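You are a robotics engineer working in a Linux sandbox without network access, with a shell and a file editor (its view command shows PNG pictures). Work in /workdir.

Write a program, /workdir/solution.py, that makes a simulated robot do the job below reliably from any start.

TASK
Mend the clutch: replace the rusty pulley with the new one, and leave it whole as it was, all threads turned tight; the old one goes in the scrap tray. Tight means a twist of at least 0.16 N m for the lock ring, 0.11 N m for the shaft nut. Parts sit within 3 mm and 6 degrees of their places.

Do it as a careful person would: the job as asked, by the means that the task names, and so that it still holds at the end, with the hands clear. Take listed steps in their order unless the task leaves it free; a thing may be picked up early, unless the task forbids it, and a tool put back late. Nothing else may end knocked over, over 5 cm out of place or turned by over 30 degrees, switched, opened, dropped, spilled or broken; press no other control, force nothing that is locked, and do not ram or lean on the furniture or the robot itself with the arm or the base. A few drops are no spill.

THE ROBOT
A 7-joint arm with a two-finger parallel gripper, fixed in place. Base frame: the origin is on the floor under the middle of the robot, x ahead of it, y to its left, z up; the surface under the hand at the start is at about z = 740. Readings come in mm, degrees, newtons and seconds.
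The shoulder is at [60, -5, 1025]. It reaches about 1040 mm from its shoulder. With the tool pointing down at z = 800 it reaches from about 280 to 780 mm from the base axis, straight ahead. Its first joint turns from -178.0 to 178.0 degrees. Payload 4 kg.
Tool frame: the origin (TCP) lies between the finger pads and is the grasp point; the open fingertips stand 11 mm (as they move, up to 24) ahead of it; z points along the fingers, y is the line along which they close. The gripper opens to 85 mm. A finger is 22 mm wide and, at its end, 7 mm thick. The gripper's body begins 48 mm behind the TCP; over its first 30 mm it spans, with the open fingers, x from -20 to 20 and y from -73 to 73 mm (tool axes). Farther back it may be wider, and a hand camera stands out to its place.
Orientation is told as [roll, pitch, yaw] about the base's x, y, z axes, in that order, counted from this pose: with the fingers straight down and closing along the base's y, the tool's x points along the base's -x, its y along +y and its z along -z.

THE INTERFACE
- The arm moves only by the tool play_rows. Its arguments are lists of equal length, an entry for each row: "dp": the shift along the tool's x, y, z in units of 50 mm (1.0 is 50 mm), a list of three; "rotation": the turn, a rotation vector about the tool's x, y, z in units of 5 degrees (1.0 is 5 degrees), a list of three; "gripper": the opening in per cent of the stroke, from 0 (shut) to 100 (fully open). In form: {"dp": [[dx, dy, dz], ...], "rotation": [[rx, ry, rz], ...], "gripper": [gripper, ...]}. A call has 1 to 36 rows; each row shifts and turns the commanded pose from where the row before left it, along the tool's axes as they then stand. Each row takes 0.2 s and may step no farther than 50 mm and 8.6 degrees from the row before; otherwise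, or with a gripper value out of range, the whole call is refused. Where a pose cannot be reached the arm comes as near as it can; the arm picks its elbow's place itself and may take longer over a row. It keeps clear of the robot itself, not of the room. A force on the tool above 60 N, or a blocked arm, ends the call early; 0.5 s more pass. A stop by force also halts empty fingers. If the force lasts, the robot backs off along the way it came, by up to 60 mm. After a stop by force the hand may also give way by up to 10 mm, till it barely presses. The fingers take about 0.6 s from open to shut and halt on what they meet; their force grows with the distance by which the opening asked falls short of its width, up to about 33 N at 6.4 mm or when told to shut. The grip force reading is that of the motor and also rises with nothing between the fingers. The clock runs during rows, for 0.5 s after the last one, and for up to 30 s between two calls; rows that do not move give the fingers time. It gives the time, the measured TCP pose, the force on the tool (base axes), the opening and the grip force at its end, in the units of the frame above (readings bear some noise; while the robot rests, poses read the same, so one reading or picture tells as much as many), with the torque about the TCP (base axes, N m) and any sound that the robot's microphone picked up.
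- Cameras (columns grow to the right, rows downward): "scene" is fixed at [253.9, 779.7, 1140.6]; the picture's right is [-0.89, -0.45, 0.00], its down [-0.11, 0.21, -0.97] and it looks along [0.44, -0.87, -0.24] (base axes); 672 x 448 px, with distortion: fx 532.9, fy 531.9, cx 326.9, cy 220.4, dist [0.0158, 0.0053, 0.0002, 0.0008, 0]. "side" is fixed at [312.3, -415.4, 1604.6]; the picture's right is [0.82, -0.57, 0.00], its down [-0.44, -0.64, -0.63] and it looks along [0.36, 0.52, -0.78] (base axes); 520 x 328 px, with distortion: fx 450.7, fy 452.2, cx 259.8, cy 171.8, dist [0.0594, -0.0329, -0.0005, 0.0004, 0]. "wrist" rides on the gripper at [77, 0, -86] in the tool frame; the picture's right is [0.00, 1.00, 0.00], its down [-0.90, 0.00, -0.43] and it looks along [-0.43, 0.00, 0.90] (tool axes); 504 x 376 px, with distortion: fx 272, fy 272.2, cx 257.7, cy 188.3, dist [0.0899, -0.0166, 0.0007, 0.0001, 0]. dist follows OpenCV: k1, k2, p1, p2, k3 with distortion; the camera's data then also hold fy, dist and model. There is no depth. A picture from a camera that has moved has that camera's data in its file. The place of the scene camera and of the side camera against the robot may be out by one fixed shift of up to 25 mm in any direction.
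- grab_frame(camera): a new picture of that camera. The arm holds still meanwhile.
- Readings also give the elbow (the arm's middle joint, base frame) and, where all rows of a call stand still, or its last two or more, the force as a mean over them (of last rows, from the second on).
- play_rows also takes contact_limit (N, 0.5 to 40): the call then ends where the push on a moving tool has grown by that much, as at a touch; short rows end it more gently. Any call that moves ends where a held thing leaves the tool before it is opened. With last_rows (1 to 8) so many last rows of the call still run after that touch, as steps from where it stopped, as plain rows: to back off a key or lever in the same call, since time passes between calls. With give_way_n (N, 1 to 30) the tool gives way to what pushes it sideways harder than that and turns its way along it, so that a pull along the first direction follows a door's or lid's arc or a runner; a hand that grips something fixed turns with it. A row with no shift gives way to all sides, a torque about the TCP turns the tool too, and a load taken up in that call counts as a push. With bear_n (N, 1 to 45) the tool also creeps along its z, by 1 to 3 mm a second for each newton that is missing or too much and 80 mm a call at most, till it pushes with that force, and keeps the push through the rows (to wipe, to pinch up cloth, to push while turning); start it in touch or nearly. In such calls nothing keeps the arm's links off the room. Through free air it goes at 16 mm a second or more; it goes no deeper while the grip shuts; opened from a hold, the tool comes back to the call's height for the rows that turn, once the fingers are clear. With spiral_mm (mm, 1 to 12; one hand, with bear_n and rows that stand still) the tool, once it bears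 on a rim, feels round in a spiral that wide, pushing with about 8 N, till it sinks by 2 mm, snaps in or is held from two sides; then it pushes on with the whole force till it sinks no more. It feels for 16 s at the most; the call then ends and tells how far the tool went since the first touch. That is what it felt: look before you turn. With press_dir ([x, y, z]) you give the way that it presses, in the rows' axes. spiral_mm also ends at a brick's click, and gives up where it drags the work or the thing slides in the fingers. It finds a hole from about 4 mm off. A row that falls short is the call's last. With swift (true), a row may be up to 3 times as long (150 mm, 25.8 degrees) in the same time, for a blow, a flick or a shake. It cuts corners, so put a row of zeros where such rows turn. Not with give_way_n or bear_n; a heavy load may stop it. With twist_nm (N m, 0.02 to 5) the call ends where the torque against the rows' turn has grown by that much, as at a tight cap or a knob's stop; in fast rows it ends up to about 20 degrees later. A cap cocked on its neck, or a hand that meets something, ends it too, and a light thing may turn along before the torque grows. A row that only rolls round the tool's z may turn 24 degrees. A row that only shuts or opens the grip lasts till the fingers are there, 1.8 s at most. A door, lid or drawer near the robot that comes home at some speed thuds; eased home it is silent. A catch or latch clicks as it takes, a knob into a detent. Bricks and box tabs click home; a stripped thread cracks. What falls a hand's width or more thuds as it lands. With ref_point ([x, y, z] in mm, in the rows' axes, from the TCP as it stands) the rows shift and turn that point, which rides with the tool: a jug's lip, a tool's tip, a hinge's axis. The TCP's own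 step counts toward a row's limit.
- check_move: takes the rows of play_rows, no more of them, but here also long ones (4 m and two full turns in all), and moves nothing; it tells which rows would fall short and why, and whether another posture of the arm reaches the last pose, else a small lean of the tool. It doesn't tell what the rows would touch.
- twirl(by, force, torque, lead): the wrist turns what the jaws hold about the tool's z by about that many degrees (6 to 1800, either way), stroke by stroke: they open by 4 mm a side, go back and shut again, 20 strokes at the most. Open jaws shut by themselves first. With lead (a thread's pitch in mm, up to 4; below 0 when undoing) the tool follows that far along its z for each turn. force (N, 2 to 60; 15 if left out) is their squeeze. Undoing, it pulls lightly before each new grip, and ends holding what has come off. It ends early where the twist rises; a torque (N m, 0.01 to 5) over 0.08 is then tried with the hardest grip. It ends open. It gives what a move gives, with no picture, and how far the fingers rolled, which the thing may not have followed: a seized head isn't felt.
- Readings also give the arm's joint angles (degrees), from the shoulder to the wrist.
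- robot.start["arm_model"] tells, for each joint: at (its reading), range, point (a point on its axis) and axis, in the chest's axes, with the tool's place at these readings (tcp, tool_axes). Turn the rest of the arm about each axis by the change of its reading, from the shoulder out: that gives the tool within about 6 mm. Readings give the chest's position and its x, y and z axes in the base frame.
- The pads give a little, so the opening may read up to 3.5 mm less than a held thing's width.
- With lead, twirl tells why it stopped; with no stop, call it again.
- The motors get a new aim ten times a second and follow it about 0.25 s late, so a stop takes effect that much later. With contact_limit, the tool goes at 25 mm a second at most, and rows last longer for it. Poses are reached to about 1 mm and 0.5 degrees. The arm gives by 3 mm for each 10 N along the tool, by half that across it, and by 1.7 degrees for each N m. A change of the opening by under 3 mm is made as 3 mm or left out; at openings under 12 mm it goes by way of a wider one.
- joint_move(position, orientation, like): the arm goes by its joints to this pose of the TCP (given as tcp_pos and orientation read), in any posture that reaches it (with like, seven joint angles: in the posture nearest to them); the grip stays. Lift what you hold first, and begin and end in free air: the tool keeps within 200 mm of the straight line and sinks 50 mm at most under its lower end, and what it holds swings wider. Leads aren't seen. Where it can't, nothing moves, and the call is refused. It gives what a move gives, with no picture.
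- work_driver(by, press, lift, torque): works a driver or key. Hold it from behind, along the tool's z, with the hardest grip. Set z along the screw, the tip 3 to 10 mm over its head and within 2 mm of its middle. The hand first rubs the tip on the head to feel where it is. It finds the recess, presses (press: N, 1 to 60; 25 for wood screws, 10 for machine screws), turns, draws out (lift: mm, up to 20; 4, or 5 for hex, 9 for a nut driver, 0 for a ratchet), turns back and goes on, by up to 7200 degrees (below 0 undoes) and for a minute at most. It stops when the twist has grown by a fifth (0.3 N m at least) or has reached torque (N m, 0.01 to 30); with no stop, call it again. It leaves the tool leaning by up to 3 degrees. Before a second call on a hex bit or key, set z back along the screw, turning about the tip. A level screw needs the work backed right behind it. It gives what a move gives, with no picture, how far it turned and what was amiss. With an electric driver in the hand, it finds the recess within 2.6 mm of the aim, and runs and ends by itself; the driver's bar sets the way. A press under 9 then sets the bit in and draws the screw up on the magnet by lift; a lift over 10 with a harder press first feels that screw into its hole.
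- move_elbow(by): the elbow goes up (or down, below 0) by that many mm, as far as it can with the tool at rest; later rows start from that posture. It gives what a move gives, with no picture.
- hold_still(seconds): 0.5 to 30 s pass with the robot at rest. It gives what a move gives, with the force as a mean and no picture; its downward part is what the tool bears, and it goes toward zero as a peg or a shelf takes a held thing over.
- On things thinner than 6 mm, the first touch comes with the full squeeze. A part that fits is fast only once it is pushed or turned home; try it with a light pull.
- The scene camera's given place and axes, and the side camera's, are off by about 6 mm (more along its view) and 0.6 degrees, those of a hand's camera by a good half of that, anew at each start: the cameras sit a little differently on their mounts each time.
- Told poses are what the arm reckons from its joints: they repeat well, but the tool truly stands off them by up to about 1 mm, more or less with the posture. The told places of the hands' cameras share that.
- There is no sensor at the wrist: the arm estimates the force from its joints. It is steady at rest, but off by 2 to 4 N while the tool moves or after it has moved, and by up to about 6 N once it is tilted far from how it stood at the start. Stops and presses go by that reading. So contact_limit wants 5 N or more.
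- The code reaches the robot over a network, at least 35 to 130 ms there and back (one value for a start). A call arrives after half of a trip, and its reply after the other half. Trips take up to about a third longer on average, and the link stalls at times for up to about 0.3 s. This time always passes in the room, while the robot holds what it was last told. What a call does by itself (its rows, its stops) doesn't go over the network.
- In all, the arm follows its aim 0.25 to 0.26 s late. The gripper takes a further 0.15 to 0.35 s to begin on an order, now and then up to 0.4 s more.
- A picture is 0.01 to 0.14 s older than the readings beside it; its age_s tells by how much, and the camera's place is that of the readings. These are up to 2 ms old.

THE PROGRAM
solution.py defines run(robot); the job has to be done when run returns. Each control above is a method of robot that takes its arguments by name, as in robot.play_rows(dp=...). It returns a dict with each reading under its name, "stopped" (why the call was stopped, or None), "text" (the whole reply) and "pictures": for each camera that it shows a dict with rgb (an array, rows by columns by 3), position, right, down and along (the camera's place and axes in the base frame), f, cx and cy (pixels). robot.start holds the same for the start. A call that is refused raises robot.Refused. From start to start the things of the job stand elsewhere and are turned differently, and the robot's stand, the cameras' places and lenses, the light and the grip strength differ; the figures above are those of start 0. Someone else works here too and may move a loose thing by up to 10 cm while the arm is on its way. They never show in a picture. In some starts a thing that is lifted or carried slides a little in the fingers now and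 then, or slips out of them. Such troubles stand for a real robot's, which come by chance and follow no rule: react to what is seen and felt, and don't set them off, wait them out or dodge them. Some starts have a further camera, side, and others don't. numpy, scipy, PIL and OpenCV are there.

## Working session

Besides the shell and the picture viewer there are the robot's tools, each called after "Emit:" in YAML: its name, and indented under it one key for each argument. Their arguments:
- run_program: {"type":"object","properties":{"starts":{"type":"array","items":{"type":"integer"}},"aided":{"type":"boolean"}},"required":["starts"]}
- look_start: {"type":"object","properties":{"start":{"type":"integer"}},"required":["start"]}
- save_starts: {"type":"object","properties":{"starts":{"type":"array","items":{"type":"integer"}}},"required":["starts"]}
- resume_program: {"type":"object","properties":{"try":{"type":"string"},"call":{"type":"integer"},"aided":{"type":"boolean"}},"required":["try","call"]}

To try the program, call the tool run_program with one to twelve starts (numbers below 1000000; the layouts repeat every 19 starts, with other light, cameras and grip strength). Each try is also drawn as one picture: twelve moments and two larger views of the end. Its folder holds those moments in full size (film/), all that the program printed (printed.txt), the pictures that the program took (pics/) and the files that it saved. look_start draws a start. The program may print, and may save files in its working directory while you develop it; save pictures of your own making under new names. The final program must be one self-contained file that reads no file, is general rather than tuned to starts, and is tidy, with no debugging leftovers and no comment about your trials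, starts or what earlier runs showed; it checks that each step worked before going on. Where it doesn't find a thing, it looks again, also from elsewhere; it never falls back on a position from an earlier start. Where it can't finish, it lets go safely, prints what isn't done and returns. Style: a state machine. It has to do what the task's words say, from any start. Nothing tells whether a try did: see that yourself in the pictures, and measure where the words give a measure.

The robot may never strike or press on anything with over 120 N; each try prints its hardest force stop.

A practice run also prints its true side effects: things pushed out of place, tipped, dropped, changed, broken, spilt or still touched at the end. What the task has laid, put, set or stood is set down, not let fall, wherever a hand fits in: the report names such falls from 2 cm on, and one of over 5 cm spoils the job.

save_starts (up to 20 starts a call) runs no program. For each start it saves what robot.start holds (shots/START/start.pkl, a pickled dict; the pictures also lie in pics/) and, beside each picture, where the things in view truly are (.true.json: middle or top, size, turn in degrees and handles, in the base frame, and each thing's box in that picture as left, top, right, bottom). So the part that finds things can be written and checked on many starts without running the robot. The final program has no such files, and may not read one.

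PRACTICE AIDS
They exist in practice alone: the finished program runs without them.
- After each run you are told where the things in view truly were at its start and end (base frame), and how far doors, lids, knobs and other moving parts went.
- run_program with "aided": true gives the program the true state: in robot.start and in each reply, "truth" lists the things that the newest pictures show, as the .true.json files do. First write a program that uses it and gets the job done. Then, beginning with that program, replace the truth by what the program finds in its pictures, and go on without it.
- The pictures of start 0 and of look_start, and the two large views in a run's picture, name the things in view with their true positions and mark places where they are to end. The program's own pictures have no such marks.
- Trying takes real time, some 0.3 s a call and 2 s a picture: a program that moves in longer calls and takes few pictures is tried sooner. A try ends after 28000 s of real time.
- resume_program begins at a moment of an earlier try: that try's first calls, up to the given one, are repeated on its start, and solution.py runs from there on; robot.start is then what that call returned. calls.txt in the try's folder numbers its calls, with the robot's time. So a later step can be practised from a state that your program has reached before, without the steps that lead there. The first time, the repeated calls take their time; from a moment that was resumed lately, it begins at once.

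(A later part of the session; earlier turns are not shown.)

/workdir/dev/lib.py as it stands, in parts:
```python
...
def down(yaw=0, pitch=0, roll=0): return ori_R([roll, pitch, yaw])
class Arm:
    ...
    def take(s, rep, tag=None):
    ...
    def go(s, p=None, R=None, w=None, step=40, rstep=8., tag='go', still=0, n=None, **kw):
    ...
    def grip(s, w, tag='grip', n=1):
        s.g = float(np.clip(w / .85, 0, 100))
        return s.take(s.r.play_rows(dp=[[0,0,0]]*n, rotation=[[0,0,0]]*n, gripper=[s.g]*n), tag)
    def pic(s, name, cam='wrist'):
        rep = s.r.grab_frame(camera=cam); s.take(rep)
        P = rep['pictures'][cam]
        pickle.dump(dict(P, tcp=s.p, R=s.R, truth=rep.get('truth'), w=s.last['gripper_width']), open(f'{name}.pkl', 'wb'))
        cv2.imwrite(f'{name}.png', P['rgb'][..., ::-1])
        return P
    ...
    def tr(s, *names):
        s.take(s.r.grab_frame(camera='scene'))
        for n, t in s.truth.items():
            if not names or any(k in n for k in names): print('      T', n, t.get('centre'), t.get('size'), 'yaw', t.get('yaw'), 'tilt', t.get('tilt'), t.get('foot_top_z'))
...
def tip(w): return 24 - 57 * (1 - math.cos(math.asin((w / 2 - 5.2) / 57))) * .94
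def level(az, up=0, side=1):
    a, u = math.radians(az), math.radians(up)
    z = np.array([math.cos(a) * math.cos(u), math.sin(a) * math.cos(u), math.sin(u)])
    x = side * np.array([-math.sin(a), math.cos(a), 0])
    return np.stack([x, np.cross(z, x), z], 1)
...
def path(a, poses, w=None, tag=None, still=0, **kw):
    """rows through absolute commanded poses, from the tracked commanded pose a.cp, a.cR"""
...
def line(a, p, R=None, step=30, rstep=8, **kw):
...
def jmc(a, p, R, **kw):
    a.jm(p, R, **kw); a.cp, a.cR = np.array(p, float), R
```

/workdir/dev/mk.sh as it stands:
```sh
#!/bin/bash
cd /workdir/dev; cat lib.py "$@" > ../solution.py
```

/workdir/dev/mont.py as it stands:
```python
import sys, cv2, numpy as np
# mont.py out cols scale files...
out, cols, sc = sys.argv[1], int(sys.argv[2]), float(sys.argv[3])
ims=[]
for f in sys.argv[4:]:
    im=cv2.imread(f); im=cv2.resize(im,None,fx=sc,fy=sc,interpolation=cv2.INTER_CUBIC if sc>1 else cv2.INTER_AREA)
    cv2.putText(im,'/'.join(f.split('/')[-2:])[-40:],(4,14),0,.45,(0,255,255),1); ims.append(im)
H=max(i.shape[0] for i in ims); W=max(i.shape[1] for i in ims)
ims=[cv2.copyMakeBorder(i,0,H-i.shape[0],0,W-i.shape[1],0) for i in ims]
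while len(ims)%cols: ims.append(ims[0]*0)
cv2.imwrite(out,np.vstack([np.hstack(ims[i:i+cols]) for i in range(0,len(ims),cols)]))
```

```bash
cd /workdir/dev; cat > e13.py <<'E'
def run(robot):
    a = Arm(robot)
    C = np.array([661, 30, 0.]); az = 68; d = -level(az)[:, 2]; Z = np.array([0, 0, 1.])
    a.go([520, 100, 1020]); jmc(a, [600, -80, 1000], down(158))
    W = [45.]
    def toe(R, w=None):
        w = W[0] if w is None else w
        s = -1 if R[2, 1] > 0 else 1
        return R[:, 2] * tip(w) + s * R[:, 1] * w / 2
    def pose(r, z, al, w=None):
        R = level(az, -al, -1); return C + r * d + z * Z - toe(R, w), R
    def meas():
        q = a.p + toe(a.R, a.last['gripper_width']) - C; return q @ d, q[2], -math.degrees(math.asin(a.R[2, 2]))
    def rep(s=''):
        r = a.last; m = meas(); F = np.array(r['force']); a.take(robot.grab_frame(camera='scene')); t = a.truth['rusty pulley']
        print(f"{s} r {m[0]:.1f} z {m[1]:.1f} al {m[2]:.1f} P {F @ d:.1f} Fz {F[2]:.1f} w {r['gripper_width']} gf {r['gripper_force']} | {t['centre']} yaw {t['yaw']} tilt {t['tilt']} {t['foot_top_z']} {str(r['stopped'])[:40]}")
    al = 32
    line(a, *pose(75, 920, al), w=45)
    line(a, *pose(54, 845, al), step=15, still=2); rep('near'); print(a.last['joint angles'])
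    line(a, *pose(45.5, 845, al), step=1, still=1); rep('touch'); a.pic('a0')
    z = 845; r = 45.5
    for i in range(12):
        z += 2
        line(a, *pose(r, z, al), step=.5); rep(f'cmd {r:.1f} {z}')
        m = meas(); r = m[0] - 2.5
        if i % 3 == 2: a.pic(f'b{i:02d}')
        if m[1] > 858: break
    for al in (24, 16, 8, 0):
        line(a, *pose(r, z, al), rstep=2); rep(f'cmd {r:.1f} {z:.1f}')
        m = meas(); r = m[0] - 2.5; z += .7 * (859 - m[1])
    a.pic('c0'); a.pic('c1', 'scene')
    for w in (40, 35, 30, 26):
        W[0] = w
        line(a, *pose(r, z, 0), w=w, step=.8, still=1); rep(f'w {w}')
    a.grip(0, n=3, tag=None); rep('shut'); a.pic('d0'); a.pic('d1', 'scene')
    m = meas(); r = m[0]; al = 0
    for i in range(10):
        z += 4
        line(a, *pose(r, z, al), step=1); rep(f'cmd {r:.1f} {z:.1f} {al:.1f}')
        m = meas(); al -= .7 * m[2]
        if i % 3 == 2: a.pic(f'e{i:02d}'); a.pic(f'f{i:02d}', 'scene')
        if a.last['stopped']: break
E
./mk.sh e13.py
```

```text
(no output)
```

Emit:
resume_program:
  try: "006_start0"
  call: 97
  aided: true

```text
start 0: the program ran to its end; ended at 512 s after 84 calls; force stops 0; side effects: none; picture: runs/016_start0/film.png
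truly, at the start (base frame, mm): new pulley middle [725.0, 283.0, 762.0], turned 34.0 degrees; drive plate middle [661.0, 30.0, 893.0], turned -90.0 degrees; shaft nut middle [661.0, 30.0, 911.0], turned -90.0 degrees; rusty pulley middle [661.0, 30.0, 866.0], turned -90.0 degrees; scrap tray top [681.0, -185.0, 753.0], turned -90.0 degrees
truly, at the end (base frame, mm): new pulley middle [725.0, 283.0, 762.0], turned 34.0 degrees; drive plate middle [480.0, -90.0, 760.0], turned -90.0 degrees; lock ring middle [540.0, 221.0, 753.0], turned 90.0 degrees; shaft nut middle [561.0, 151.0, 753.0], turned 30.0 degrees; rusty pulley middle [667.0, 25.0, 866.0], turned -85.0 degrees; scrap tray top [681.0, -185.0, 753.0], turned -90.0 degrees; small compressor middle [667.0, 25.0, 833.0], turned -85.0 degrees; clutch repair board middle [646.0, 30.0, 744.0], turned -90.0 degrees; scrap tray middle [681.0, -185.0, 763.0], turned -90.0 degrees; clutch leaflet middle [911.0, 30.0, 873.0], turned -90.0 degrees
2.4 al 32.7 P -0.3 Fz -26.0 w 47.9 gf 8.9 | [661.0, 30.0, 866.0] yaw -90.0 tilt 1 [853.0, 880.0] None
cmd 43.4 869.0 r 46.1 z 852.8 al 25.0 P -1.3 Fz -25.0 w 48.3 gf 10.4 | [661.0, 30.0, 866.0] yaw -90.0 tilt 1 [853.0, 880.0] None
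cmd 43.6 873.4 r 45.5 z 854.7 al 17.5 P -4.8 Fz -29.7 w 49.0 gf 12.7 | [661.0, 31.0, 867.0] yaw -90.0 tilt 2 [853.0, 882.0] None
cmd 43.0 876.4 r 46.6 z 853.8 al 10.8 P -4.9 Fz -27.0 w 49.0 gf 13.0 | [661.0, 30.0, 867.0] yaw -90.0 tilt 1 [853.0, 880.0] None
cmd 44.1 880.0 r 46.8 z 853.9 al 3.3 P -4.5 Fz -24.2 w 49.0 gf 12.4 | [661.0, 30.0, 867.0] yaw -90.0 tilt 1 [853.0, 881.0] None
w 40 r 47.4 z 854.0 al 4.2 P -5.0 Fz -24.7 w 43.7 gf 12.9 | [662.0, 29.0, 867.0] yaw -89.0 tilt 1 [853.0, 881.0] None
w 35 r 47.9 z 854.1 al 4.2 P -3.0 Fz -23.3 w 39.5 gf 13.5 | [663.0, 28.0, 867.0] yaw -88.0 tilt 1 [853.0, 881.0] None
w 30 r 48.1 z 854.3 al 4.2 P -2.4 Fz -23.0 w 33.4 gf 13.1 | [664.0, 27.0, 867.0] yaw -88.0 tilt 1 [853.0, 881.0] None
w 26 r 44.4 z 885.1 al -0.2 P -0.8 Fz 1.8 w 25.5 gf 0.1 | [667.0, 25.0, 866.0] yaw -85.0 tilt 0 [853.0, 879.0] None
shut r 43.9 z 896.1 al -0.2 P -1.8 Fz -0.4 w 0.0 gf 26.4 | [667.0, 25.0, 866.0] yaw -85.0 tilt 0 [853.0, 879.0] None
cmd 43.9 887.6 0.0 r 44.0 z 900.2 al -0.2 P -2.0 Fz 1.1 w 0.0 gf 27.2 | [667.0, 25.0, 866.0] yaw -85.0 tilt 0 [853.0, 879.0] None
cmd 43.9 891.6 0.1 r 43.8 z 904.0 al -0.2 P -2.9 Fz 1.1 w 0.0 gf 26.6 | [667.0, 25.0, 866.0] yaw -85.0 tilt 0 [853.0, 879.0] None
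cmd 43.9 895.6 0.3 r 43.7 z 908.2 al 0.2 P -2.0 Fz 1.2 w 0.0 gf 26.4 | [667.0, 25.0, 866.0] yaw -85.0 tilt 0 [853.0, 879.0] None
cmd 43.9 899.6 0.1 r 43.9 z 911.9 al 0.2 P -1.9 Fz 0.4 w 0.0 gf 26.2 | [667.0, 25.0, 866.0] yaw -85.0 tilt 0 [853.0, 879.0] None
cmd 43.9 903.6 0.0 r 43.8 z 915.8 al 0.2 P -2.2 Fz 1.2 w 0.0 gf 26.9 | [667.0, 25.0, 866.0] yaw -85.0 tilt 0 [853.0, 879.0] None
cmd 43.9 907.6 -0.1 r 43.5 z 920.5 al -0.2 P -3.0 Fz 0.7 w 0.0 gf 26.1 | [667.0, 25.0, 866.0] yaw -85.0 tilt 0 [853.0, 879.0] None
cmd 43.9 911.6 0.0 r 43.6 z 923.8 al -0.2 P -2.5 Fz 1.3 w 0.0 gf 25.9 | [667.0, 25.0, 866.0] yaw -85.0 tilt 0 [853.0, 879.0] None
cmd 43.9 915.6 0.1 r 43.5 z 927.9 al 0.2 P -2.6 Fz 1.8 w 0.0 gf 26.5 | [667.0, 25.0, 866.0] yaw -85.0 tilt 0 [853.0, 879.0] None
cmd 43.9 919.6 0.0 r 43.7 z 931.8 al 0.2 P -2.4 Fz 2.0 w 0.0 gf 26.5 | [667.0, 25.0, 866.0] yaw -85.0 tilt 0 [853.0, 879.0] None
cmd 43.9 923.6 -0.1 r 43.7 z 936.9 al 0.2 P -0.6 Fz 2.1 w 0.0 gf 27.0 | [667.0, 25.0, 866.0] yaw -85.0 tilt 0 [853.0, 879.0] None
```

```bash
cd /workdir; head -24 runs/016_start0/printed.txt | cut -c1-170; python3 dev/mont.py /tmp/m.png 3 1 runs/016_start0/{a0,b05,b11}.png
```

```text
[go] t=445.0 p=[518.9, 100.7, 1020.2] o=[-0.1, 0.1, 0.2] F=[1.5, 0.2, 1.3] T=[0.13, 0.25, 0.03] w=85.1 gf=0.0 stop=None
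[jm] t=454.1 p=[600.2, -80.2, 999.9] o=[0.0, 0.0, 158.2] F=[0.5, 0.4, 3.4] T=[-0.08, 0.14, 0.07] w=85.1 gf=0.1 stop=None
      q [-10.3, 34.6, -3.2, 66.9, 1.8, 78.6, -14.5]
near r 54.0 z 844.8 al 32.1 P -1.1 Fz 2.3 w 45.2 gf 0.0 | [661.0, 30.0, 866.0] yaw -90.0 tilt 0 [853.0, 879.0] None
[-45.1, 58.3, -29.0, 83.1, -40.8, 57.0, 32.7]
touch r 47.1 z 844.7 al 32.2 P 0.6 Fz 1.4 w 45.6 gf 0.8 | [661.0, 30.0, 866.0] yaw -90.0 tilt 0 [853.0, 879.0] None
cmd 45.5 847 r 47.2 z 846.2 al 32.3 P 1.3 Fz 0.2 w 46.0 gf 1.7 | [661.0, 30.0, 866.0] yaw -90.0 tilt 0 [853.0, 879.0] None
cmd 44.7 849 r 47.0 z 847.6 al 32.4 P 3.8 Fz 0.2 w 46.0 gf 2.1 | [661.0, 30.0, 866.0] yaw -90.0 tilt 0 [853.0, 879.0] None
cmd 44.5 851 r 46.2 z 851.0 al 32.3 P 1.6 Fz -0.2 w 46.0 gf 2.0 | [661.0, 30.0, 866.0] yaw -90.0 tilt 0 [853.0, 879.0] None
cmd 43.7 853 r 45.9 z 851.5 al 32.3 P 2.8 Fz -1.6 w 46.0 gf 2.0 | [661.0, 30.0, 866.0] yaw -90.0 tilt 1 [853.0, 880.0] None
cmd 43.4 855 r 46.1 z 851.6 al 32.4 P 2.4 Fz -4.8 w 46.4 gf 2.5 | [661.0, 30.0, 866.0] yaw -90.0 tilt 1 [852.0, 880.0] None
cmd 43.6 857 r 46.0 z 851.7 al 32.4 P 2.1 Fz -9.1 w 46.7 gf 3.7 | [661.0, 30.0, 866.0] yaw -90.0 tilt 1 [852.0, 880.0] None
cmd 43.5 859 r 46.0 z 852.1 al 32.5 P 1.6 Fz -12.7 w 46.7 gf 5.3 | [661.0, 30.0, 866.0] yaw -90.0 tilt 1 [852.0, 880.0] None
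cmd 43.5 861 r 46.1 z 852.2 al 32.6 P 1.1 Fz -16.0 w 47.1 gf 6.1 | [661.0, 30.0, 866.0] yaw -90.0 tilt 1 [852.0, 880.0] None
cmd 43.6 863 r 46.0 z 852.3 al 32.6 P 0.8 Fz -17.8 w 47.1 gf 6.6 | [661.0, 30.0, 866.0] yaw -90.0 tilt 1 [852.0, 880.0] None
cmd 43.5 865 r 46.1 z 852.3 al 32.7 P 0.3 Fz -21.0 w 47.5 gf 7.9 | [661.0, 30.0, 866.0] yaw -90.0 tilt 1 [853.0, 880.0] None
cmd 43.6 867 r 46.1 z 852.2 al 32.7 P -0.1 Fz -24.4 w 47.9 gf 8.4 | [661.0, 30.0, 866.0] yaw -90.0 tilt 1 [853.0, 880.0] None
cmd 43.6 869 r 45.9 z 852.4 al 32.7 P -0.3 Fz -26.0 w 47.9 gf 8.9 | [661.0, 30.0, 866.0] yaw -90.0 tilt 1 [853.0, 880.0] None
cmd 43.4 869.0 r 46.1 z 852.8 al 25.0 P -1.3 Fz -25.0 w 48.3 gf 10.4 | [661.0, 30.0, 866.0] yaw -90.0 tilt 1 [853.0, 880.0] None
cmd 43.6 873.4 r 45.5 z 854.7 al 17.5 P -4.8 Fz -29.7 w 49.0 gf 12.7 | [661.0, 31.0, 867.0] yaw -90.0 tilt 2 [853.0, 882.0] None
cmd 43.0 876.4 r 46.6 z 853.8 al 10.8 P -4.9 Fz -27.0 w 49.0 gf 13.0 | [661.0, 30.0, 867.0] yaw -90.0 tilt 1 [853.0, 880.0] None
cmd 44.1 880.0 r 46.8 z 853.9 al 3.3 P -4.5 Fz -24.2 w 49.0 gf 12.4 | [661.0, 30.0, 867.0] yaw -90.0 tilt 1 [853.0, 881.0] None
w 40 r 47.4 z 854.0 al 4.2 P -5.0 Fz -24.7 w 43.7 gf 12.9 | [662.0, 29.0, 867.0] yaw -89.0 tilt 1 [853.0, 881.0] None
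w 35 r 47.9 z 854.1 al 4.2 P -3.0 Fz -23.3 w 39.5 gf 13.5 | [663.0, 28.0, 867.0] yaw -88.0 tilt 1 [853.0, 881.0] None
```

View /tmp/m.png

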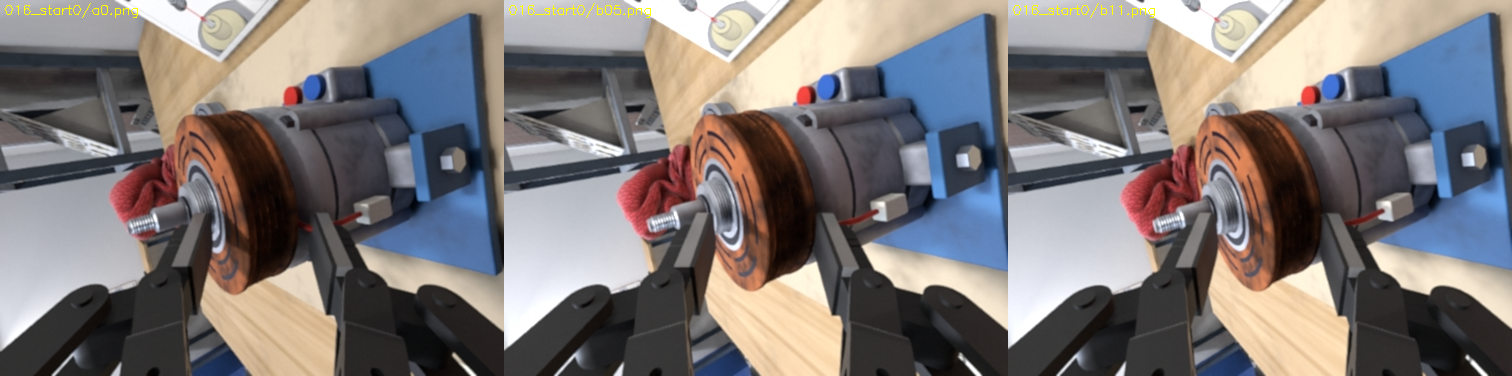

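```bash
cd /workdir/dev; cat > e14.py <<'E'
def run(robot):
    a = Arm(robot)
    C = np.array([661, 30, 0.]); Z = np.array([0, 0, 1.]); AZ = 68
    a.go([520, 100, 1020]); jmc(a, [600, -80, 1000], down(158))
    class S: w = 45.; az = AZ; r = 75; z = 920; al = 32; P0 = 0; F0 = 0
    def toe(R, w):
        s = -1 if R[2, 1] > 0 else 1
        return R[:, 2] * tip(w) + s * R[:, 1] * w / 2
    def pose(r, z, al, az, w):
        R = level(az, -al, -1); return C - r * level(az)[:, 2] + z * Z - toe(R, w), R
    def to(n=1, still=0, **k):
        A = np.array([S.r, S.z, S.al, S.az, S.w])
        for x, v in k.items(): setattr(S, x, v)
        B = np.array([S.r, S.z, S.al, S.az, S.w])
        return path(a, [pose(*(A + (B - A) * i / n)) for i in range(1, n + 1)], still=still, w=k.get('w'))
    def meas():
        d = -level(S.az)[:, 2]
        q = a.p + toe(a.R, a.last['gripper_width']) - C; F = np.array(a.last['force'])
        return q @ d, q[2], -math.degrees(math.asin(a.R[2, 2])), F @ d - S.P0, F[2] - S.F0
    def rep(s=''):
        r = a.last; m = meas(); a.take(robot.grab_frame(camera='scene')); t = a.truth['rusty pulley']
        print(f"{s} cmd {S.r:.1f} {S.z:.1f} {S.al:.1f} az {S.az} | r {m[0]:.1f} z {m[1]:.1f} al {m[2]:.1f} P {m[3]:.1f} Fz {m[4]:.1f} w {r['gripper_width']} gf {r['gripper_force']} | {t['centre']} yaw {t['yaw']} tilt {t['tilt']} {t['foot_top_z']} {str(r['stopped'])[:40]}")
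        return m
    line(a, *pose(S.r, S.z, S.al, S.az, S.w), w=45)
    to(6, 2, r=54, z=846); m = rep('near'); S.P0, S.F0 = m[3:]
    to(8, 1, r=44); rep('touch')
    to(14, 0, z=853, r=43); rep()
    to(8, 0, z=859, r=42); m = rep()
    for i in range(8):
        S2 = dict(r=S.r - .3 * (5 - m[3]), z=S.z + .5 * (10 + m[4]))
        to(12 if i else 6, az=AZ + (12 if i % 2 else -12), **S2); m = rep()
        if m[1] > 858.5: break
    a.pic('b0')
    for al in (24, 16, 8, 0):
        to(4, al=al, r=S.r - .3 * (4 - m[3]), z=S.z + .5 * (859 - m[1])); m = rep()
    a.pic('c0')
    for w in (38, 32, 27):
        to(3, 1, w=w); rep(f'w {w}')
    a.grip(0, n=3, tag=None); m = rep('shut'); a.pic('d0')
    for i in range(10):
        to(8, az=AZ + (8 if S.az < AZ else -8), z=S.z + .6 * (10 + m[4]) + 2, al=S.al - .7 * m[2], r=S.r + .3 * m[3]); m = rep()
        if i % 3 == 2: a.pic(f'e{i:02d}')
        if a.last['stopped'] or m[1] > 880: break
    a.pic('f0')
E
./mk.sh e14.py
```

```text
(no output)
```

Emit:
resume_program:
  try: "006_start0"
  call: 97
  aided: true

```text
start 0: the program ran to its end; ended at 504 s after 49 calls; force stops 0; side effects: ac worn is still touched; picture: runs/017_start0/film.png
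truly, at the start (base frame, mm): new pulley middle [725.0, 283.0, 762.0], turned 34.0 degrees; drive plate middle [661.0, 30.0, 893.0], turned -90.0 degrees; shaft nut middle [661.0, 30.0, 911.0], turned -90.0 degrees; rusty pulley middle [661.0, 30.0, 866.0], turned -90.0 degrees; scrap tray top [681.0, -185.0, 753.0], turned -90.0 degrees
truly, at the end (base frame, mm): new pulley middle [725.0, 284.0, 762.0], turned 34.0 degrees; drive plate middle [480.0, -90.0, 760.0], turned -90.0 degrees; lock ring middle [540.0, 221.0, 753.0], turned 90.0 degrees; shaft nut middle [561.0, 151.0, 753.0], turned 30.0 degrees; rusty pulley middle [661.0, 31.0, 866.0], turned -83.0 degrees; scrap tray top [681.0, -184.0, 753.0], turned -90.0 degrees; small compressor middle [661.0, 31.0, 833.0], turned -90.0 degrees; clutch repair board middle [646.0, 31.0, 744.0], turned -90.0 degrees; scrap tray middle [681.0, -184.0, 763.0], turned -90.0 degrees; clutch leaflet middle [911.0, 30.0, 873.0], turned -90.0 degrees
-13.0 w 46.7 gf 5.0 | [661.0, 30.0, 866.0] yaw -90.0 tilt 1 [852.0, 880.0] None
 cmd 41.5 857.5 32.0 az 56 | r 45.9 z 852.0 al 32.7 P 4.0 Fz -11.8 w 46.7 gf 5.0 | [661.0, 30.0, 866.0] yaw -97.0 tilt 1 [852.0, 880.0] None
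 cmd 41.2 856.6 32.0 az 80 | r 45.7 z 852.0 al 32.6 P 5.9 Fz -7.5 w 46.4 gf 3.9 | [661.0, 30.0, 866.0] yaw -80.0 tilt 1 [852.0, 880.0] None
 cmd 41.5 857.9 32.0 az 56 | r 45.4 z 851.8 al 32.7 P 4.3 Fz -11.2 w 46.7 gf 5.0 | [661.0, 30.0, 866.0] yaw -95.0 tilt 1 [852.0, 881.0] None
 cmd 41.3 857.2 32.0 az 80 | r 45.1 z 851.3 al 32.9 P 6.3 Fz -9.5 w 46.7 gf 4.0 | [661.0, 30.0, 866.0] yaw -77.0 tilt 1 [852.0, 880.0] None
 cmd 41.7 857.5 32.0 az 56 | r 45.4 z 852.0 al 32.7 P 3.7 Fz -8.5 w 46.7 gf 4.6 | [661.0, 31.0, 866.0] yaw -94.0 tilt 1 [852.0, 880.0] None
 cmd 41.3 858.2 32.0 az 80 | r 45.4 z 851.8 al 32.9 P 5.7 Fz -10.4 w 46.7 gf 4.5 | [661.0, 31.0, 866.0] yaw -77.0 tilt 1 [852.0, 881.0] None
 cmd 41.5 858.0 32.0 az 56 | r 45.7 z 856.2 al 32.7 P 6.0 Fz -2.1 w 46.4 gf 4.4 | [661.0, 31.0, 866.0] yaw -90.0 tilt 0 [853.0, 879.0] None
 cmd 41.8 862.0 32.0 az 80 | r 45.7 z 861.9 al 32.6 P 4.6 Fz -0.1 w 46.0 gf 2.1 | [661.0, 31.0, 866.0] yaw -67.0 tilt 0 [853.0, 879.0] None
 cmd 41.9 860.5 24.0 az 80 | r 45.7 z 862.0 al 24.5 P 5.7 Fz 1.5 w 46.0 gf 2.1 | [661.0, 31.0, 866.0] yaw -66.0 tilt 0 [853.0, 879.0] None
 cmd 42.4 859.0 16.0 az 80 | r 45.7 z 860.2 al 16.2 P 5.7 Fz 1.4 w 46.0 gf 1.5 | [661.0, 31.0, 866.0] yaw -66.0 tilt 0 [853.0, 879.0] None
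 cmd 43.0 858.4 8.0 az 80 | r 45.8 z 859.5 al 8.3 P 3.3 Fz -2.0 w 46.0 gf 0.9 | [661.0, 31.0, 866.0] yaw -67.0 tilt 0 [853.0, 879.0] None
 cmd 42.8 858.2 0.0 az 80 | r 45.3 z 858.5 al 0.3 P 4.2 Fz -2.6 w 46.0 gf 2.0 | [661.0, 31.0, 866.0] yaw -66.0 tilt 0 [853.0, 879.0] None
w 38 cmd 42.8 858.2 0.0 az 80 | r 45.6 z 858.8 al 0.3 P 3.7 Fz -2.4 w 38.8 gf 0.3 | [661.0, 31.0, 866.0] yaw -66.0 tilt 0 [853.0, 879.0] None
w 32 cmd 42.8 858.2 0.0 az 80 | r 45.9 z 859.7 al 0.2 P 4.4 Fz -1.4 w 31.9 gf 0.2 | [661.0, 31.0, 866.0] yaw -66.0 tilt 0 [853.0, 879.0] None
w 27 cmd 42.8 858.2 0.0 az 80 | r 45.9 z 859.5 al 0.2 P 4.9 Fz -1.9 w 27.7 gf 0.4 | [661.0, 31.0, 866.0] yaw -66.0 tilt 0 [853.0, 879.0] None
shut cmd 42.8 858.2 0.0 az 80 | r 46.0 z 874.1 al 0.1 P 7.5 Fz 1.7 w 0.0 gf 23.4 | [661.0, 31.0, 866.0] yaw -66.0 tilt 0 [853.0, 879.0] None
 cmd 45.0 867.2 -0.1 az 60 | r 45.9 z 878.9 al 0.3 P -0.7 Fz -1.0 w 0.0 gf 26.8 | [661.0, 31.0, 866.0] yaw -83.0 tilt 0 [853.0, 879.0] stopped in row 7: the held thing left th
```

```bash
cd /workdir/dev; cat > e15.py <<'E'
def run(robot):
    a = Arm(robot)
    C = np.array([661, 30, 0.]); Z = np.array([0, 0, 1.]); AZ = 68
    a.go([520, 100, 1020]); jmc(a, [600, -80, 1000], down(158))
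    class S: w = 85.; az = AZ; r = 52; z = 920; al = 55; P0 = 0; F0 = 0
    def toe(R, w):
        s = -1 if R[2, 1] > 0 else 1
        return R[:, 2] * tip(w) + s * R[:, 1] * w / 2
    def pose(r, z, al, az, w):
        R = level(az, -al, -1); return C - r * level(az)[:, 2] + z * Z - toe(R, w), R
    def to(n=1, still=0, g=None, **k):
        A = np.array([S.r, S.z, S.al, S.az, S.w])
        for x, v in k.items(): setattr(S, x, v)
        B = np.array([S.r, S.z, S.al, S.az, S.w])
        return path(a, [pose(*(A + (B - A) * i / n)) for i in range(1, n + 1)], still=still, w=g)
    def meas():
        d = -level(S.az)[:, 2]
        q = a.p + toe(a.R, a.last['gripper_width']) - C; F = np.array(a.last['force'])
        return q @ d, q[2], -math.degrees(math.asin(a.R[2, 2])), F @ d - S.P0, F[2] - S.F0
    def rep(s=''):
        r = a.last; m = meas(); a.take(robot.grab_frame(camera='scene')); t = a.truth['rusty pulley']
        print(f"{s} cmd {S.r:.1f} {S.z:.1f} az {S.az} | r {m[0]:.1f} z {m[1]:.1f} al {m[2]:.1f} P {m[3]:.1f} Fz {m[4]:.1f} w {r['gripper_width']} gf {r['gripper_force']} | {t['centre']} yaw {t['yaw']} tilt {t['tilt']} {t['foot_top_z']} {str(r['stopped'])[:40]}")
        return m
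    line(a, *pose(S.r, S.z, S.al, S.az, S.w), w=85)
    to(6, 2, z=865); m = rep('near'); S.P0, S.F0 = m[3:]
    to(6, 1, r=50, z=848.5); rep('low'); a.pic('a0')
    to(5, 1, r=44.5); rep('touch')
    to(8, 0, z=853.5, r=44); rep()
    to(4, 2, w=79, g=79); rep('w79')
    to(2, 3, w=78, g=70); m = rep('squeeze'); a.pic('a1')
    sa, ca = math.sin(math.radians(S.al)), math.cos(math.radians(S.al))
    w0 = a.last['gripper_width']
    for i in range(16):
        w = a.last['gripper_width']; h = (w0 - w) / ca
        s = min(3 + h * .5, 7)
        to(10 if i else 5, az=AZ + (15 if i % 2 else -15), w=w - .5, r=47.5 - s * ca, z=853 + h + 1.5 - s * sa, g=w - 8); m = rep(f'h {h:.1f}')
        if i % 3 == 2: a.pic(f'e{i:02d}')
        if a.last['stopped'] or w - a.last['gripper_width'] > 6 or h > 34: break
    a.pic('f0'); a.pic('f1', 'scene')
    a.tr('compressor')
E
./mk.sh e15.py
```

```text
(no output)
```

Emit:
resume_program:
  try: "006_start0"
  call: 97
  aided: true

```text
start 0: the program ran to its end; ended at 514 s after 57 calls; force stops 0; side effects: ac body is still touched; ac worn is still touched; picture: runs/018_start0/film.png
truly, at the start (base frame, mm): new pulley middle [725.0, 283.0, 762.0], turned 34.0 degrees; drive plate middle [661.0, 30.0, 893.0], turned -90.0 degrees; shaft nut middle [661.0, 30.0, 911.0], turned -90.0 degrees; rusty pulley middle [661.0, 30.0, 866.0], turned -90.0 degrees; scrap tray top [681.0, -185.0, 753.0], turned -90.0 degrees
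truly, at the end (base frame, mm): new pulley middle [725.0, 283.0, 762.0], turned 34.0 degrees; drive plate middle [480.0, -91.0, 760.0], turned -90.0 degrees; lock ring middle [540.0, 221.0, 753.0], turned 90.0 degrees; shaft nut middle [561.0, 151.0, 753.0], turned 30.0 degrees; rusty pulley middle [661.0, 30.0, 879.0], turned -109.0 degrees; scrap tray top [681.0, -185.0, 753.0], turned -90.0 degrees; small compressor middle [661.0, 30.0, 833.0], turned -90.0 degrees; clutch repair board middle [646.0, 30.0, 744.0], turned -90.0 degrees; scrap tray middle [681.0, -185.0, 763.0], turned -90.0 degrees; clutch leaflet middle [911.0, 30.0, 873.0], turned -90.0 degrees
 46.6 z 851.2 al 55.2 P 3.4 Fz -3.6 w 77.5 gf 23.6 | [661.0, 30.0, 866.0] yaw -89.0 tilt 1 [853.0, 880.0] None
h 0.0 cmd 45.8 852.0 az 53 | r 46.5 z 853.0 al 56.0 P -0.7 Fz -0.9 w 75.6 gf 17.5 | [661.0, 31.0, 869.0] yaw -104.0 tilt 0 [856.0, 883.0] None
h 3.3 cmd 44.8 854.0 az 83 | r 45.8 z 855.4 al 55.8 P -1.3 Fz 2.8 w 74.1 gf 18.1 | [661.0, 30.0, 872.0] yaw -76.0 tilt 1 [857.0, 886.0] None
h 5.9 cmd 44.1 855.5 az 53 | r 45.4 z 856.9 al 55.9 P -2.1 Fz 0.6 w 73.0 gf 18.4 | [661.0, 31.0, 874.0] yaw -104.0 tilt 1 [860.0, 888.0] None
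h 7.8 cmd 43.5 856.7 az 83 | r 44.3 z 858.0 al 55.8 P -3.9 Fz 2.8 w 71.4 gf 18.0 | [661.0, 30.0, 875.0] yaw -87.0 tilt 1 [861.0, 889.0] None
h 10.6 cmd 43.5 859.4 az 53 | r 44.1 z 859.8 al 55.7 P -2.5 Fz -1.6 w 70.3 gf 19.8 | [661.0, 31.0, 877.0] yaw -114.0 tilt 1 [863.0, 892.0] None
h 12.6 cmd 43.5 861.3 az 83 | r 44.8 z 860.7 al 55.9 P -1.9 Fz -0.9 w 70.3 gf 32.7 | [661.0, 30.0, 878.0] yaw -105.0 tilt 2 [863.0, 893.0] None
h 12.6 cmd 43.5 861.3 az 53 | r 45.0 z 862.0 al 55.4 P -4.3 Fz -3.9 w 69.9 gf 30.9 | [661.0, 31.0, 878.0] yaw -110.0 tilt 2 [863.0, 893.0] None
h 13.3 cmd 43.5 862.0 az 83 | r 45.4 z 862.8 al 55.7 P -1.9 Fz -0.7 w 69.5 gf 30.7 | [661.0, 30.0, 878.0] yaw -107.0 tilt 2 [863.0, 893.0] None
h 13.9 cmd 43.5 862.7 az 53 | r 45.5 z 862.7 al 55.4 P -2.6 Fz -2.7 w 69.9 gf 30.1 | [661.0, 31.0, 878.0] yaw -110.0 tilt 2 [864.0, 893.0] None
h 13.3 cmd 43.5 862.0 az 83 | r 45.0 z 863.0 al 55.5 P -1.3 Fz 5.9 w 69.5 gf 30.1 | [661.0, 30.0, 878.0] yaw -107.0 tilt 2 [864.0, 893.0] None
h 13.9 cmd 43.5 862.7 az 53 | r 44.8 z 862.2 al 55.3 P -3.4 Fz 1.8 w 69.5 gf 30.1 | [661.0, 31.0, 879.0] yaw -112.0 tilt 1 [864.0, 893.0] None
h 13.9 cmd 43.5 862.7 az 83 | r 44.7 z 862.7 al 55.4 P -3.8 Fz 5.2 w 69.2 gf 29.1 | [661.0, 31.0, 879.0] yaw -109.0 tilt 2 [864.0, 894.0] None
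h 14.5 cmd 43.5 863.2 az 53 | r 44.8 z 862.0 al 55.2 P -5.6 Fz 0.1 w 69.5 gf 29.2 | [661.0, 31.0, 879.0] yaw -112.0 tilt 1 [864.0, 894.0] None
h 13.9 cmd 43.5 862.7 az 83 | r 44.5 z 862.3 al 55.2 P -4.4 Fz 4.4 w 69.2 gf 28.5 | [661.0, 31.0, 879.0] yaw -109.0 tilt 2 [864.0, 894.0] None
h 14.5 cmd 43.5 863.2 az 53 | r 44.2 z 861.4 al 55.0 P -4.6 Fz -0.8 w 69.5 gf 30.1 | [661.0, 30.0, 879.0] yaw -112.0 tilt 1 [864.0, 894.0] None
h 13.9 cmd 43.5 862.7 az 83 | r 43.9 z 861.7 al 55.0 P -4.3 Fz 4.9 w 69.2 gf 28.8 | [661.0, 30.0, 879.0] yaw -109.0 tilt 2 [864.0, 894.0] None
      T small compressor [661.0, 30.0, 833.0] [150.0, 130.0, 168.0] yaw -90.0 tilt 0 [749.0, 916.0]
```

```bash
cd /workdir; cut -c1-190 runs/018_start0/printed.txt | head -14
```

```text
[go] t=445.0 p=[518.9, 100.7, 1020.2] o=[-0.1, 0.1, 0.2] F=[1.5, 0.2, 1.3] T=[0.13, 0.25, 0.03] w=85.1 gf=0.0 stop=None
[jm] t=454.1 p=[600.2, -80.2, 999.9] o=[0.0, 0.0, 158.2] F=[0.5, 0.4, 3.4] T=[-0.08, 0.14, 0.07] w=85.1 gf=0.1 stop=None
      q [-10.3, 34.6, -3.2, 66.9, 1.8, 78.6, -14.5]
near cmd 52.0 865.0 az 68 | r 51.7 z 865.1 al 55.1 P 0.5 Fz 0.5 w 85.1 gf 0.0 | [661.0, 30.0, 866.0] yaw -90.0 tilt 0 [853.0, 879.0] None
low cmd 50.0 848.5 az 68 | r 50.2 z 848.8 al 55.1 P -1.0 Fz 0.4 w 85.1 gf 0.0 | [661.0, 30.0, 866.0] yaw -90.0 tilt 0 [853.0, 879.0] None
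touch cmd 44.5 848.5 az 68 | r 45.9 z 849.3 al 55.3 P 0.2 Fz 2.9 w 85.1 gf 0.8 | [661.0, 30.0, 866.0] yaw -90.0 tilt 0 [853.0, 879.0] None
 cmd 44.0 853.5 az 68 | r 46.5 z 850.9 al 55.2 P 2.6 Fz -3.8 w 85.1 gf 0.3 | [661.0, 30.0, 866.0] yaw -90.0 tilt 1 [852.0, 880.0] None
w79 cmd 44.0 853.5 az 68 | r 46.9 z 851.1 al 54.9 P 1.3 Fz -3.5 w 80.2 gf 1.9 | [661.0, 30.0, 866.0] yaw -90.0 tilt 1 [852.0, 880.0] None
squeeze cmd 44.0 853.5 az 68 | r 46.6 z 851.2 al 55.2 P 3.4 Fz -3.6 w 77.5 gf 23.6 | [661.0, 30.0, 866.0] yaw -89.0 tilt 1 [853.0, 880.0] None
h 0.0 cmd 45.8 852.0 az 53 | r 46.5 z 853.0 al 56.0 P -0.7 Fz -0.9 w 75.6 gf 17.5 | [661.0, 31.0, 869.0] yaw -104.0 tilt 0 [856.0, 883.0] None
h 3.3 cmd 44.8 854.0 az 83 | r 45.8 z 855.4 al 55.8 P -1.3 Fz 2.8 w 74.1 gf 18.1 | [661.0, 30.0, 872.0] yaw -76.0 tilt 1 [857.0, 886.0] None
h 5.9 cmd 44.1 855.5 az 53 | r 45.4 z 856.9 al 55.9 P -2.1 Fz 0.6 w 73.0 gf 18.4 | [661.0, 31.0, 874.0] yaw -104.0 tilt 1 [860.0, 888.0] None
h 7.8 cmd 43.5 856.7 az 83 | r 44.3 z 858.0 al 55.8 P -3.9 Fz 2.8 w 71.4 gf 18.0 | [661.0, 30.0, 875.0] yaw -87.0 tilt 1 [861.0, 889.0] None
h 10.6 cmd 43.5 859.4 az 53 | r 44.1 z 859.8 al 55.7 P -2.5 Fz -1.6 w 70.3 gf 19.8 | [661.0, 31.0, 877.0] yaw -114.0 tilt 1 [863.0, 892.0] None
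```

```bash
cd /workdir/dev; cat > pull.py <<'E'
Z = np.array([0, 0, 1.])
class Pull:
    def __init__(s, a, C, AZ):
        s.a = a; s.C = C; s.AZ = AZ
        s.w = 85.; s.az = AZ; s.r = 52; s.z = 920; s.al = 55; s.P0 = 0; s.F0 = 0
    def toe(s, R, w):
        k = -1 if R[2, 1] > 0 else 1
        return R[:, 2] * tip(w) + k * R[:, 1] * w / 2
    def pose(s, r, z, al, az, w):
        R = level(az, -al, -1); return s.C - r * level(az)[:, 2] + z * Z - s.toe(R, w), R
    def to(s, n=1, still=0, g=None, follow=False, **k):
        a = s.a
        A = np.array([s.r, s.z, s.al, s.az, s.w])
        for x, v in k.items(): setattr(s, x, v)
        B = np.array([s.r, s.z, s.al, s.az, s.w])
        V = [A + (B - A) * i / n for i in range(1, n + 1)]
        if not follow: return path(a, [s.pose(*v) for v in V], still=still, w=g)
        dp, rot, gs = [], [], []
        for v in V:
            p, R = s.pose(*v)
            dp.append((a.cR.T @ (p - a.cp) / 50).tolist()); rot.append((np.degrees(Rot.from_matrix(a.cR.T @ R).as_rotvec()) / 5).tolist()); gs.append(min(100, v[4] / .85))
            a.cp, a.cR = p, R
        a.g = gs[-1]
        return a.take(a.r.play_rows(dp=dp + [[0,0,0]]*still, rotation=rot + [[0,0,0]]*still, gripper=gs + [a.g]*still))
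    def meas(s):
        a = s.a; d = -level(s.az)[:, 2]
        q = a.p + s.toe(a.R, a.last['gripper_width']) - s.C; F = np.array(a.last['force'])
        return q @ d, q[2], -math.degrees(math.asin(a.R[2, 2])), F @ d - s.P0, F[2] - s.F0
    def rep(s, tag=''):
        a = s.a; r = a.last; m = s.meas(); a.take(a.r.grab_frame(camera='scene')); t = a.truth['rusty pulley']
        print(f"{tag} cmd {s.r:.1f} {s.z:.1f} {s.al:.1f} az {s.az} | r {m[0]:.1f} z {m[1]:.1f} al {m[2]:.1f} P {m[3]:.1f} Fz {m[4]:.1f} w {r['gripper_width']} gf {r['gripper_force']} | {t['centre']} yaw {t['yaw']} tilt {t['tilt']} {t['foot_top_z']} {str(r['stopped'])[:40]}")
        return m
E
cat > e16.py <<'E'
def run(robot):
    a = Arm(robot)
    C = np.array([661, 30, 0.]); AZ = 68
    a.go([520, 100, 1020]); jmc(a, [600, -80, 1000], down(158))
    S = Pull(a, C, AZ); to, rep = S.to, S.rep
    line(a, *S.pose(S.r, S.z, S.al, S.az, S.w), w=85)
    to(6, 2, z=865); m = rep('near'); S.P0, S.F0 = m[3:]
    to(6, 1, r=50, z=848.5)
    to(5, 1, r=44.5)
    to(8, 0, z=853.5, r=44); rep()
    to(4, 2, w=79, g=79)
    to(2, 3, w=78, g=70); m = rep('squeeze')
    sa, ca = math.sin(math.radians(S.al)), math.cos(math.radians(S.al))
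    w0 = a.last['gripper_width']
    for i in range(6):
        w = a.last['gripper_width']; h = (w0 - w) / ca
        if h > 9: break
        s = min(3 + h * .5, 7)
        to(10 if i else 5, az=AZ + (15 if i % 2 else -15), w=w - .5, r=47.5 - s * ca, z=853 + h + 1.5 - s * sa, g=w - 8); m = rep(f'h {h:.1f}')
    to(5, az=AZ, r=41.5); m = rep('mid')
    to(6, 1, w=85, follow=True, r=41, z=861); m = rep('open')
    for al in (40, 25, 10, 0):
        to(5, al=al, r=m[0] - 2.5, z=S.z + .6 * (861 - m[1])); m = rep()
    a.pic('c0')
    to(6, 1, r=m[0] - 4); m = rep('in')
    for w in (70, 55, 40, 30):
        to(5, 1, w=w, follow=True, r=m[0] - 1.5, z=S.z + .6 * (861 - m[1])); m = rep(f'w {w}')
    to(2, 3, w=26, g=0); m = rep('shut'); a.pic('d0')
    for i in range(10):
        to(8, az=AZ + (8 if S.az < AZ else -8), z=m[1] + 7, al=S.al - .7 * m[2], r=S.r + .3 * m[3]); m = rep()
        if i % 3 == 2: a.pic(f'e{i:02d}')
        if a.last['stopped'] or m[1] > 878: break
    a.pic('f0'); a.tr('compressor')
E
./mk.sh pull.py e16.py
```

```text
(no output)
```

Emit:
resume_program:
  try: "006_start0"
  call: 97
  aided: true

```text
start 0: the program ran to its end; ended at 506 s after 50 calls; force stops 0; side effects: ac worn is still touched; picture: runs/019_start0/film.png
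truly, at the start (base frame, mm): new pulley middle [725.0, 283.0, 762.0], turned 34.0 degrees; drive plate middle [661.0, 30.0, 893.0], turned -90.0 degrees; shaft nut middle [661.0, 30.0, 911.0], turned -90.0 degrees; rusty pulley middle [661.0, 30.0, 866.0], turned -90.0 degrees; scrap tray top [681.0, -185.0, 753.0], turned -90.0 degrees
truly, at the end (base frame, mm): new pulley middle [725.0, 283.0, 762.0], turned 34.0 degrees; drive plate middle [480.0, -90.0, 760.0], turned -90.0 degrees; lock ring middle [540.0, 221.0, 753.0], turned 90.0 degrees; shaft nut middle [561.0, 151.0, 753.0], turned 30.0 degrees; rusty pulley middle [661.0, 31.0, 866.0], turned -104.0 degrees; scrap tray top [681.0, -185.0, 753.0], turned -90.0 degrees; small compressor middle [661.0, 30.0, 833.0], turned -90.0 degrees; clutch repair board middle [646.0, 30.0, 744.0], turned -90.0 degrees; scrap tray middle [681.0, -185.0, 763.0], turned -90.0 degrees; clutch leaflet middle [911.0, 30.0, 873.0], turned -90.0 degrees
75.6 gf 16.7 | [661.0, 31.0, 869.0] yaw -104.0 tilt 0 [856.0, 882.0] None
h 3.3 cmd 44.8 854.0 55.0 az 83 | r 45.9 z 855.3 al 55.9 P -3.1 Fz 1.0 w 74.1 gf 18.7 | [661.0, 30.0, 872.0] yaw -76.0 tilt 1 [857.0, 886.0] None
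h 5.9 cmd 44.1 855.5 55.0 az 53 | r 45.7 z 857.1 al 56.1 P -4.1 Fz 1.7 w 73.0 gf 20.5 | [661.0, 30.0, 874.0] yaw -104.0 tilt 1 [860.0, 888.0] None
h 7.8 cmd 43.5 856.7 55.0 az 83 | r 44.2 z 857.9 al 55.7 P -3.4 Fz 2.6 w 71.4 gf 18.0 | [661.0, 30.0, 875.0] yaw -87.0 tilt 1 [861.0, 889.0] None
mid cmd 41.5 856.7 55.0 az 68 | r 44.2 z 857.7 al 55.7 P 1.5 Fz 2.4 w 71.4 gf 18.7 | [661.0, 30.0, 875.0] yaw -99.0 tilt 2 [860.0, 890.0] None
open cmd 41.0 861.0 55.0 az 68 | r 45.7 z 856.6 al 55.0 P 3.5 Fz -7.1 w 85.1 gf 2.2 | [661.0, 30.0, 872.0] yaw -100.0 tilt 1 [857.0, 886.0] None
 cmd 43.2 863.7 40.0 az 68 | r 45.4 z 857.4 al 40.1 P 1.8 Fz -11.8 w 85.1 gf 2.2 | [661.0, 30.0, 872.0] yaw -100.0 tilt 1 [857.0, 886.0] None
 cmd 42.9 865.8 25.0 az 68 | r 45.5 z 858.3 al 25.3 P -1.1 Fz -16.8 w 85.5 gf 2.1 | [661.0, 30.0, 872.0] yaw -101.0 tilt 1 [857.0, 886.0] None
 cmd 43.0 867.4 10.0 az 68 | r 46.0 z 859.3 al 10.5 P -0.2 Fz -21.0 w 85.5 gf 2.1 | [661.0, 30.0, 872.0] yaw -100.0 tilt 1 [857.0, 886.0] None
 cmd 43.5 868.4 0.0 az 68 | r 46.4 z 860.1 al 0.7 P -2.8 Fz -23.6 w 85.5 gf 2.9 | [661.0, 30.0, 872.0] yaw -100.0 tilt 1 [857.0, 886.0] None
in cmd 42.4 868.4 0.0 az 68 | r 45.6 z 876.2 al -0.2 P 2.3 Fz -1.1 w 85.5 gf 1.4 | [661.0, 31.0, 866.0] yaw -101.0 tilt 0 [853.0, 879.0] None
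w 70 cmd 44.1 859.3 0.0 az 68 | r 45.5 z 861.6 al -0.1 P -0.1 Fz 2.5 w 71.1 gf 0.4 | [661.0, 31.0, 866.0] yaw -101.0 tilt 0 [853.0, 879.0] None
w 55 cmd 44.0 859.0 0.0 az 68 | r 45.6 z 860.8 al 0.1 P -0.1 Fz 2.4 w 55.1 gf 0.6 | [661.0, 31.0, 866.0] yaw -101.0 tilt 0 [853.0, 879.0] None
w 40 cmd 44.1 859.1 0.0 az 68 | r 45.9 z 860.5 al 0.0 P 0.6 Fz 2.9 w 40.3 gf 0.1 | [661.0, 31.0, 866.0] yaw -101.0 tilt 0 [853.0, 879.0] None
w 30 cmd 44.4 859.4 0.0 az 68 | r 46.1 z 861.0 al 0.0 P 2.4 Fz 2.7 w 30.4 gf 0.0 | [661.0, 31.0, 866.0] yaw -101.0 tilt 0 [853.0, 879.0] None
shut cmd 44.4 859.4 0.0 az 68 | r 46.2 z 873.6 al 0.0 P 1.7 Fz 1.8 w 0.0 gf 23.2 | [661.0, 31.0, 866.0] yaw -101.0 tilt 0 [853.0, 879.0] None
 cmd 44.9 880.6 -0.0 az 60 | r 46.2 z 880.6 al 0.2 P 0.6 Fz 0.7 w 0.0 gf 23.9 | [661.0, 31.0, 866.0] yaw -104.0 tilt 0 [853.0, 879.0] stopped in row 4: the held thing left th
      T small compressor [661.0, 30.0, 833.0] [150.0, 130.0, 168.0] yaw -90.0 tilt 0 [749.0, 916.0]
```

```bash
cd /workdir; cut -c1-190 runs/019_start0/printed.txt | head -16
```

```text
[go] t=445.0 p=[518.9, 100.7, 1020.2] o=[-0.1, 0.1, 0.2] F=[1.5, 0.2, 1.3] T=[0.13, 0.25, 0.03] w=85.1 gf=0.0 stop=None
[jm] t=454.1 p=[600.2, -80.2, 999.9] o=[0.0, 0.0, 158.2] F=[0.5, 0.4, 3.4] T=[-0.08, 0.14, 0.07] w=85.1 gf=0.1 stop=None
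      q [-10.3, 34.6, -3.2, 66.9, 1.8, 78.6, -14.5]
near cmd 52.0 865.0 55.0 az 68 | r 51.7 z 865.1 al 55.1 P 0.5 Fz 0.5 w 85.1 gf 0.0 | [661.0, 30.0, 866.0] yaw -90.0 tilt 0 [853.0, 879.0] None
 cmd 44.0 853.5 55.0 az 68 | r 46.5 z 850.8 al 55.1 P 2.8 Fz -4.7 w 85.1 gf 0.2 | [661.0, 30.0, 866.0] yaw -90.0 tilt 1 [852.0, 880.0] None
squeeze cmd 44.0 853.5 55.0 az 68 | r 46.8 z 851.2 al 55.3 P 4.5 Fz -4.8 w 77.5 gf 23.1 | [661.0, 30.0, 866.0] yaw -90.0 tilt 1 [853.0, 880.0] None
h 0.0 cmd 45.8 852.0 55.0 az 53 | r 46.3 z 852.7 al 55.9 P 1.7 Fz 0.1 w 75.6 gf 16.7 | [661.0, 31.0, 869.0] yaw -104.0 tilt 0 [856.0, 882.0] None
h 3.3 cmd 44.8 854.0 55.0 az 83 | r 45.9 z 855.3 al 55.9 P -3.1 Fz 1.0 w 74.1 gf 18.7 | [661.0, 30.0, 872.0] yaw -76.0 tilt 1 [857.0, 886.0] None
h 5.9 cmd 44.1 855.5 55.0 az 53 | r 45.7 z 857.1 al 56.1 P -4.1 Fz 1.7 w 73.0 gf 20.5 | [661.0, 30.0, 874.0] yaw -104.0 tilt 1 [860.0, 888.0] None
h 7.8 cmd 43.5 856.7 55.0 az 83 | r 44.2 z 857.9 al 55.7 P -3.4 Fz 2.6 w 71.4 gf 18.0 | [661.0, 30.0, 875.0] yaw -87.0 tilt 1 [861.0, 889.0] None
mid cmd 41.5 856.7 55.0 az 68 | r 44.2 z 857.7 al 55.7 P 1.5 Fz 2.4 w 71.4 gf 18.7 | [661.0, 30.0, 875.0] yaw -99.0 tilt 2 [860.0, 890.0] None
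open cmd 41.0 861.0 55.0 az 68 | r 45.7 z 856.6 al 55.0 P 3.5 Fz -7.1 w 85.1 gf 2.2 | [661.0, 30.0, 872.0] yaw -100.0 tilt 1 [857.0, 886.0] None
 cmd 43.2 863.7 40.0 az 68 | r 45.4 z 857.4 al 40.1 P 1.8 Fz -11.8 w 85.1 gf 2.2 | [661.0, 30.0, 872.0] yaw -100.0 tilt 1 [857.0, 886.0] None
 cmd 42.9 865.8 25.0 az 68 | r 45.5 z 858.3 al 25.3 P -1.1 Fz -16.8 w 85.5 gf 2.1 | [661.0, 30.0, 872.0] yaw -101.0 tilt 1 [857.0, 886.0] None
 cmd 43.0 867.4 10.0 az 68 | r 46.0 z 859.3 al 10.5 P -0.2 Fz -21.0 w 85.5 gf 2.1 | [661.0, 30.0, 872.0] yaw -100.0 tilt 1 [857.0, 886.0] None
 cmd 43.5 868.4 0.0 az 68 | r 46.4 z 860.1 al 0.7 P -2.8 Fz -23.6 w 85.5 gf 2.9 | [661.0, 30.0, 872.0] yaw -100.0 tilt 1 [857.0, 886.0] None
```

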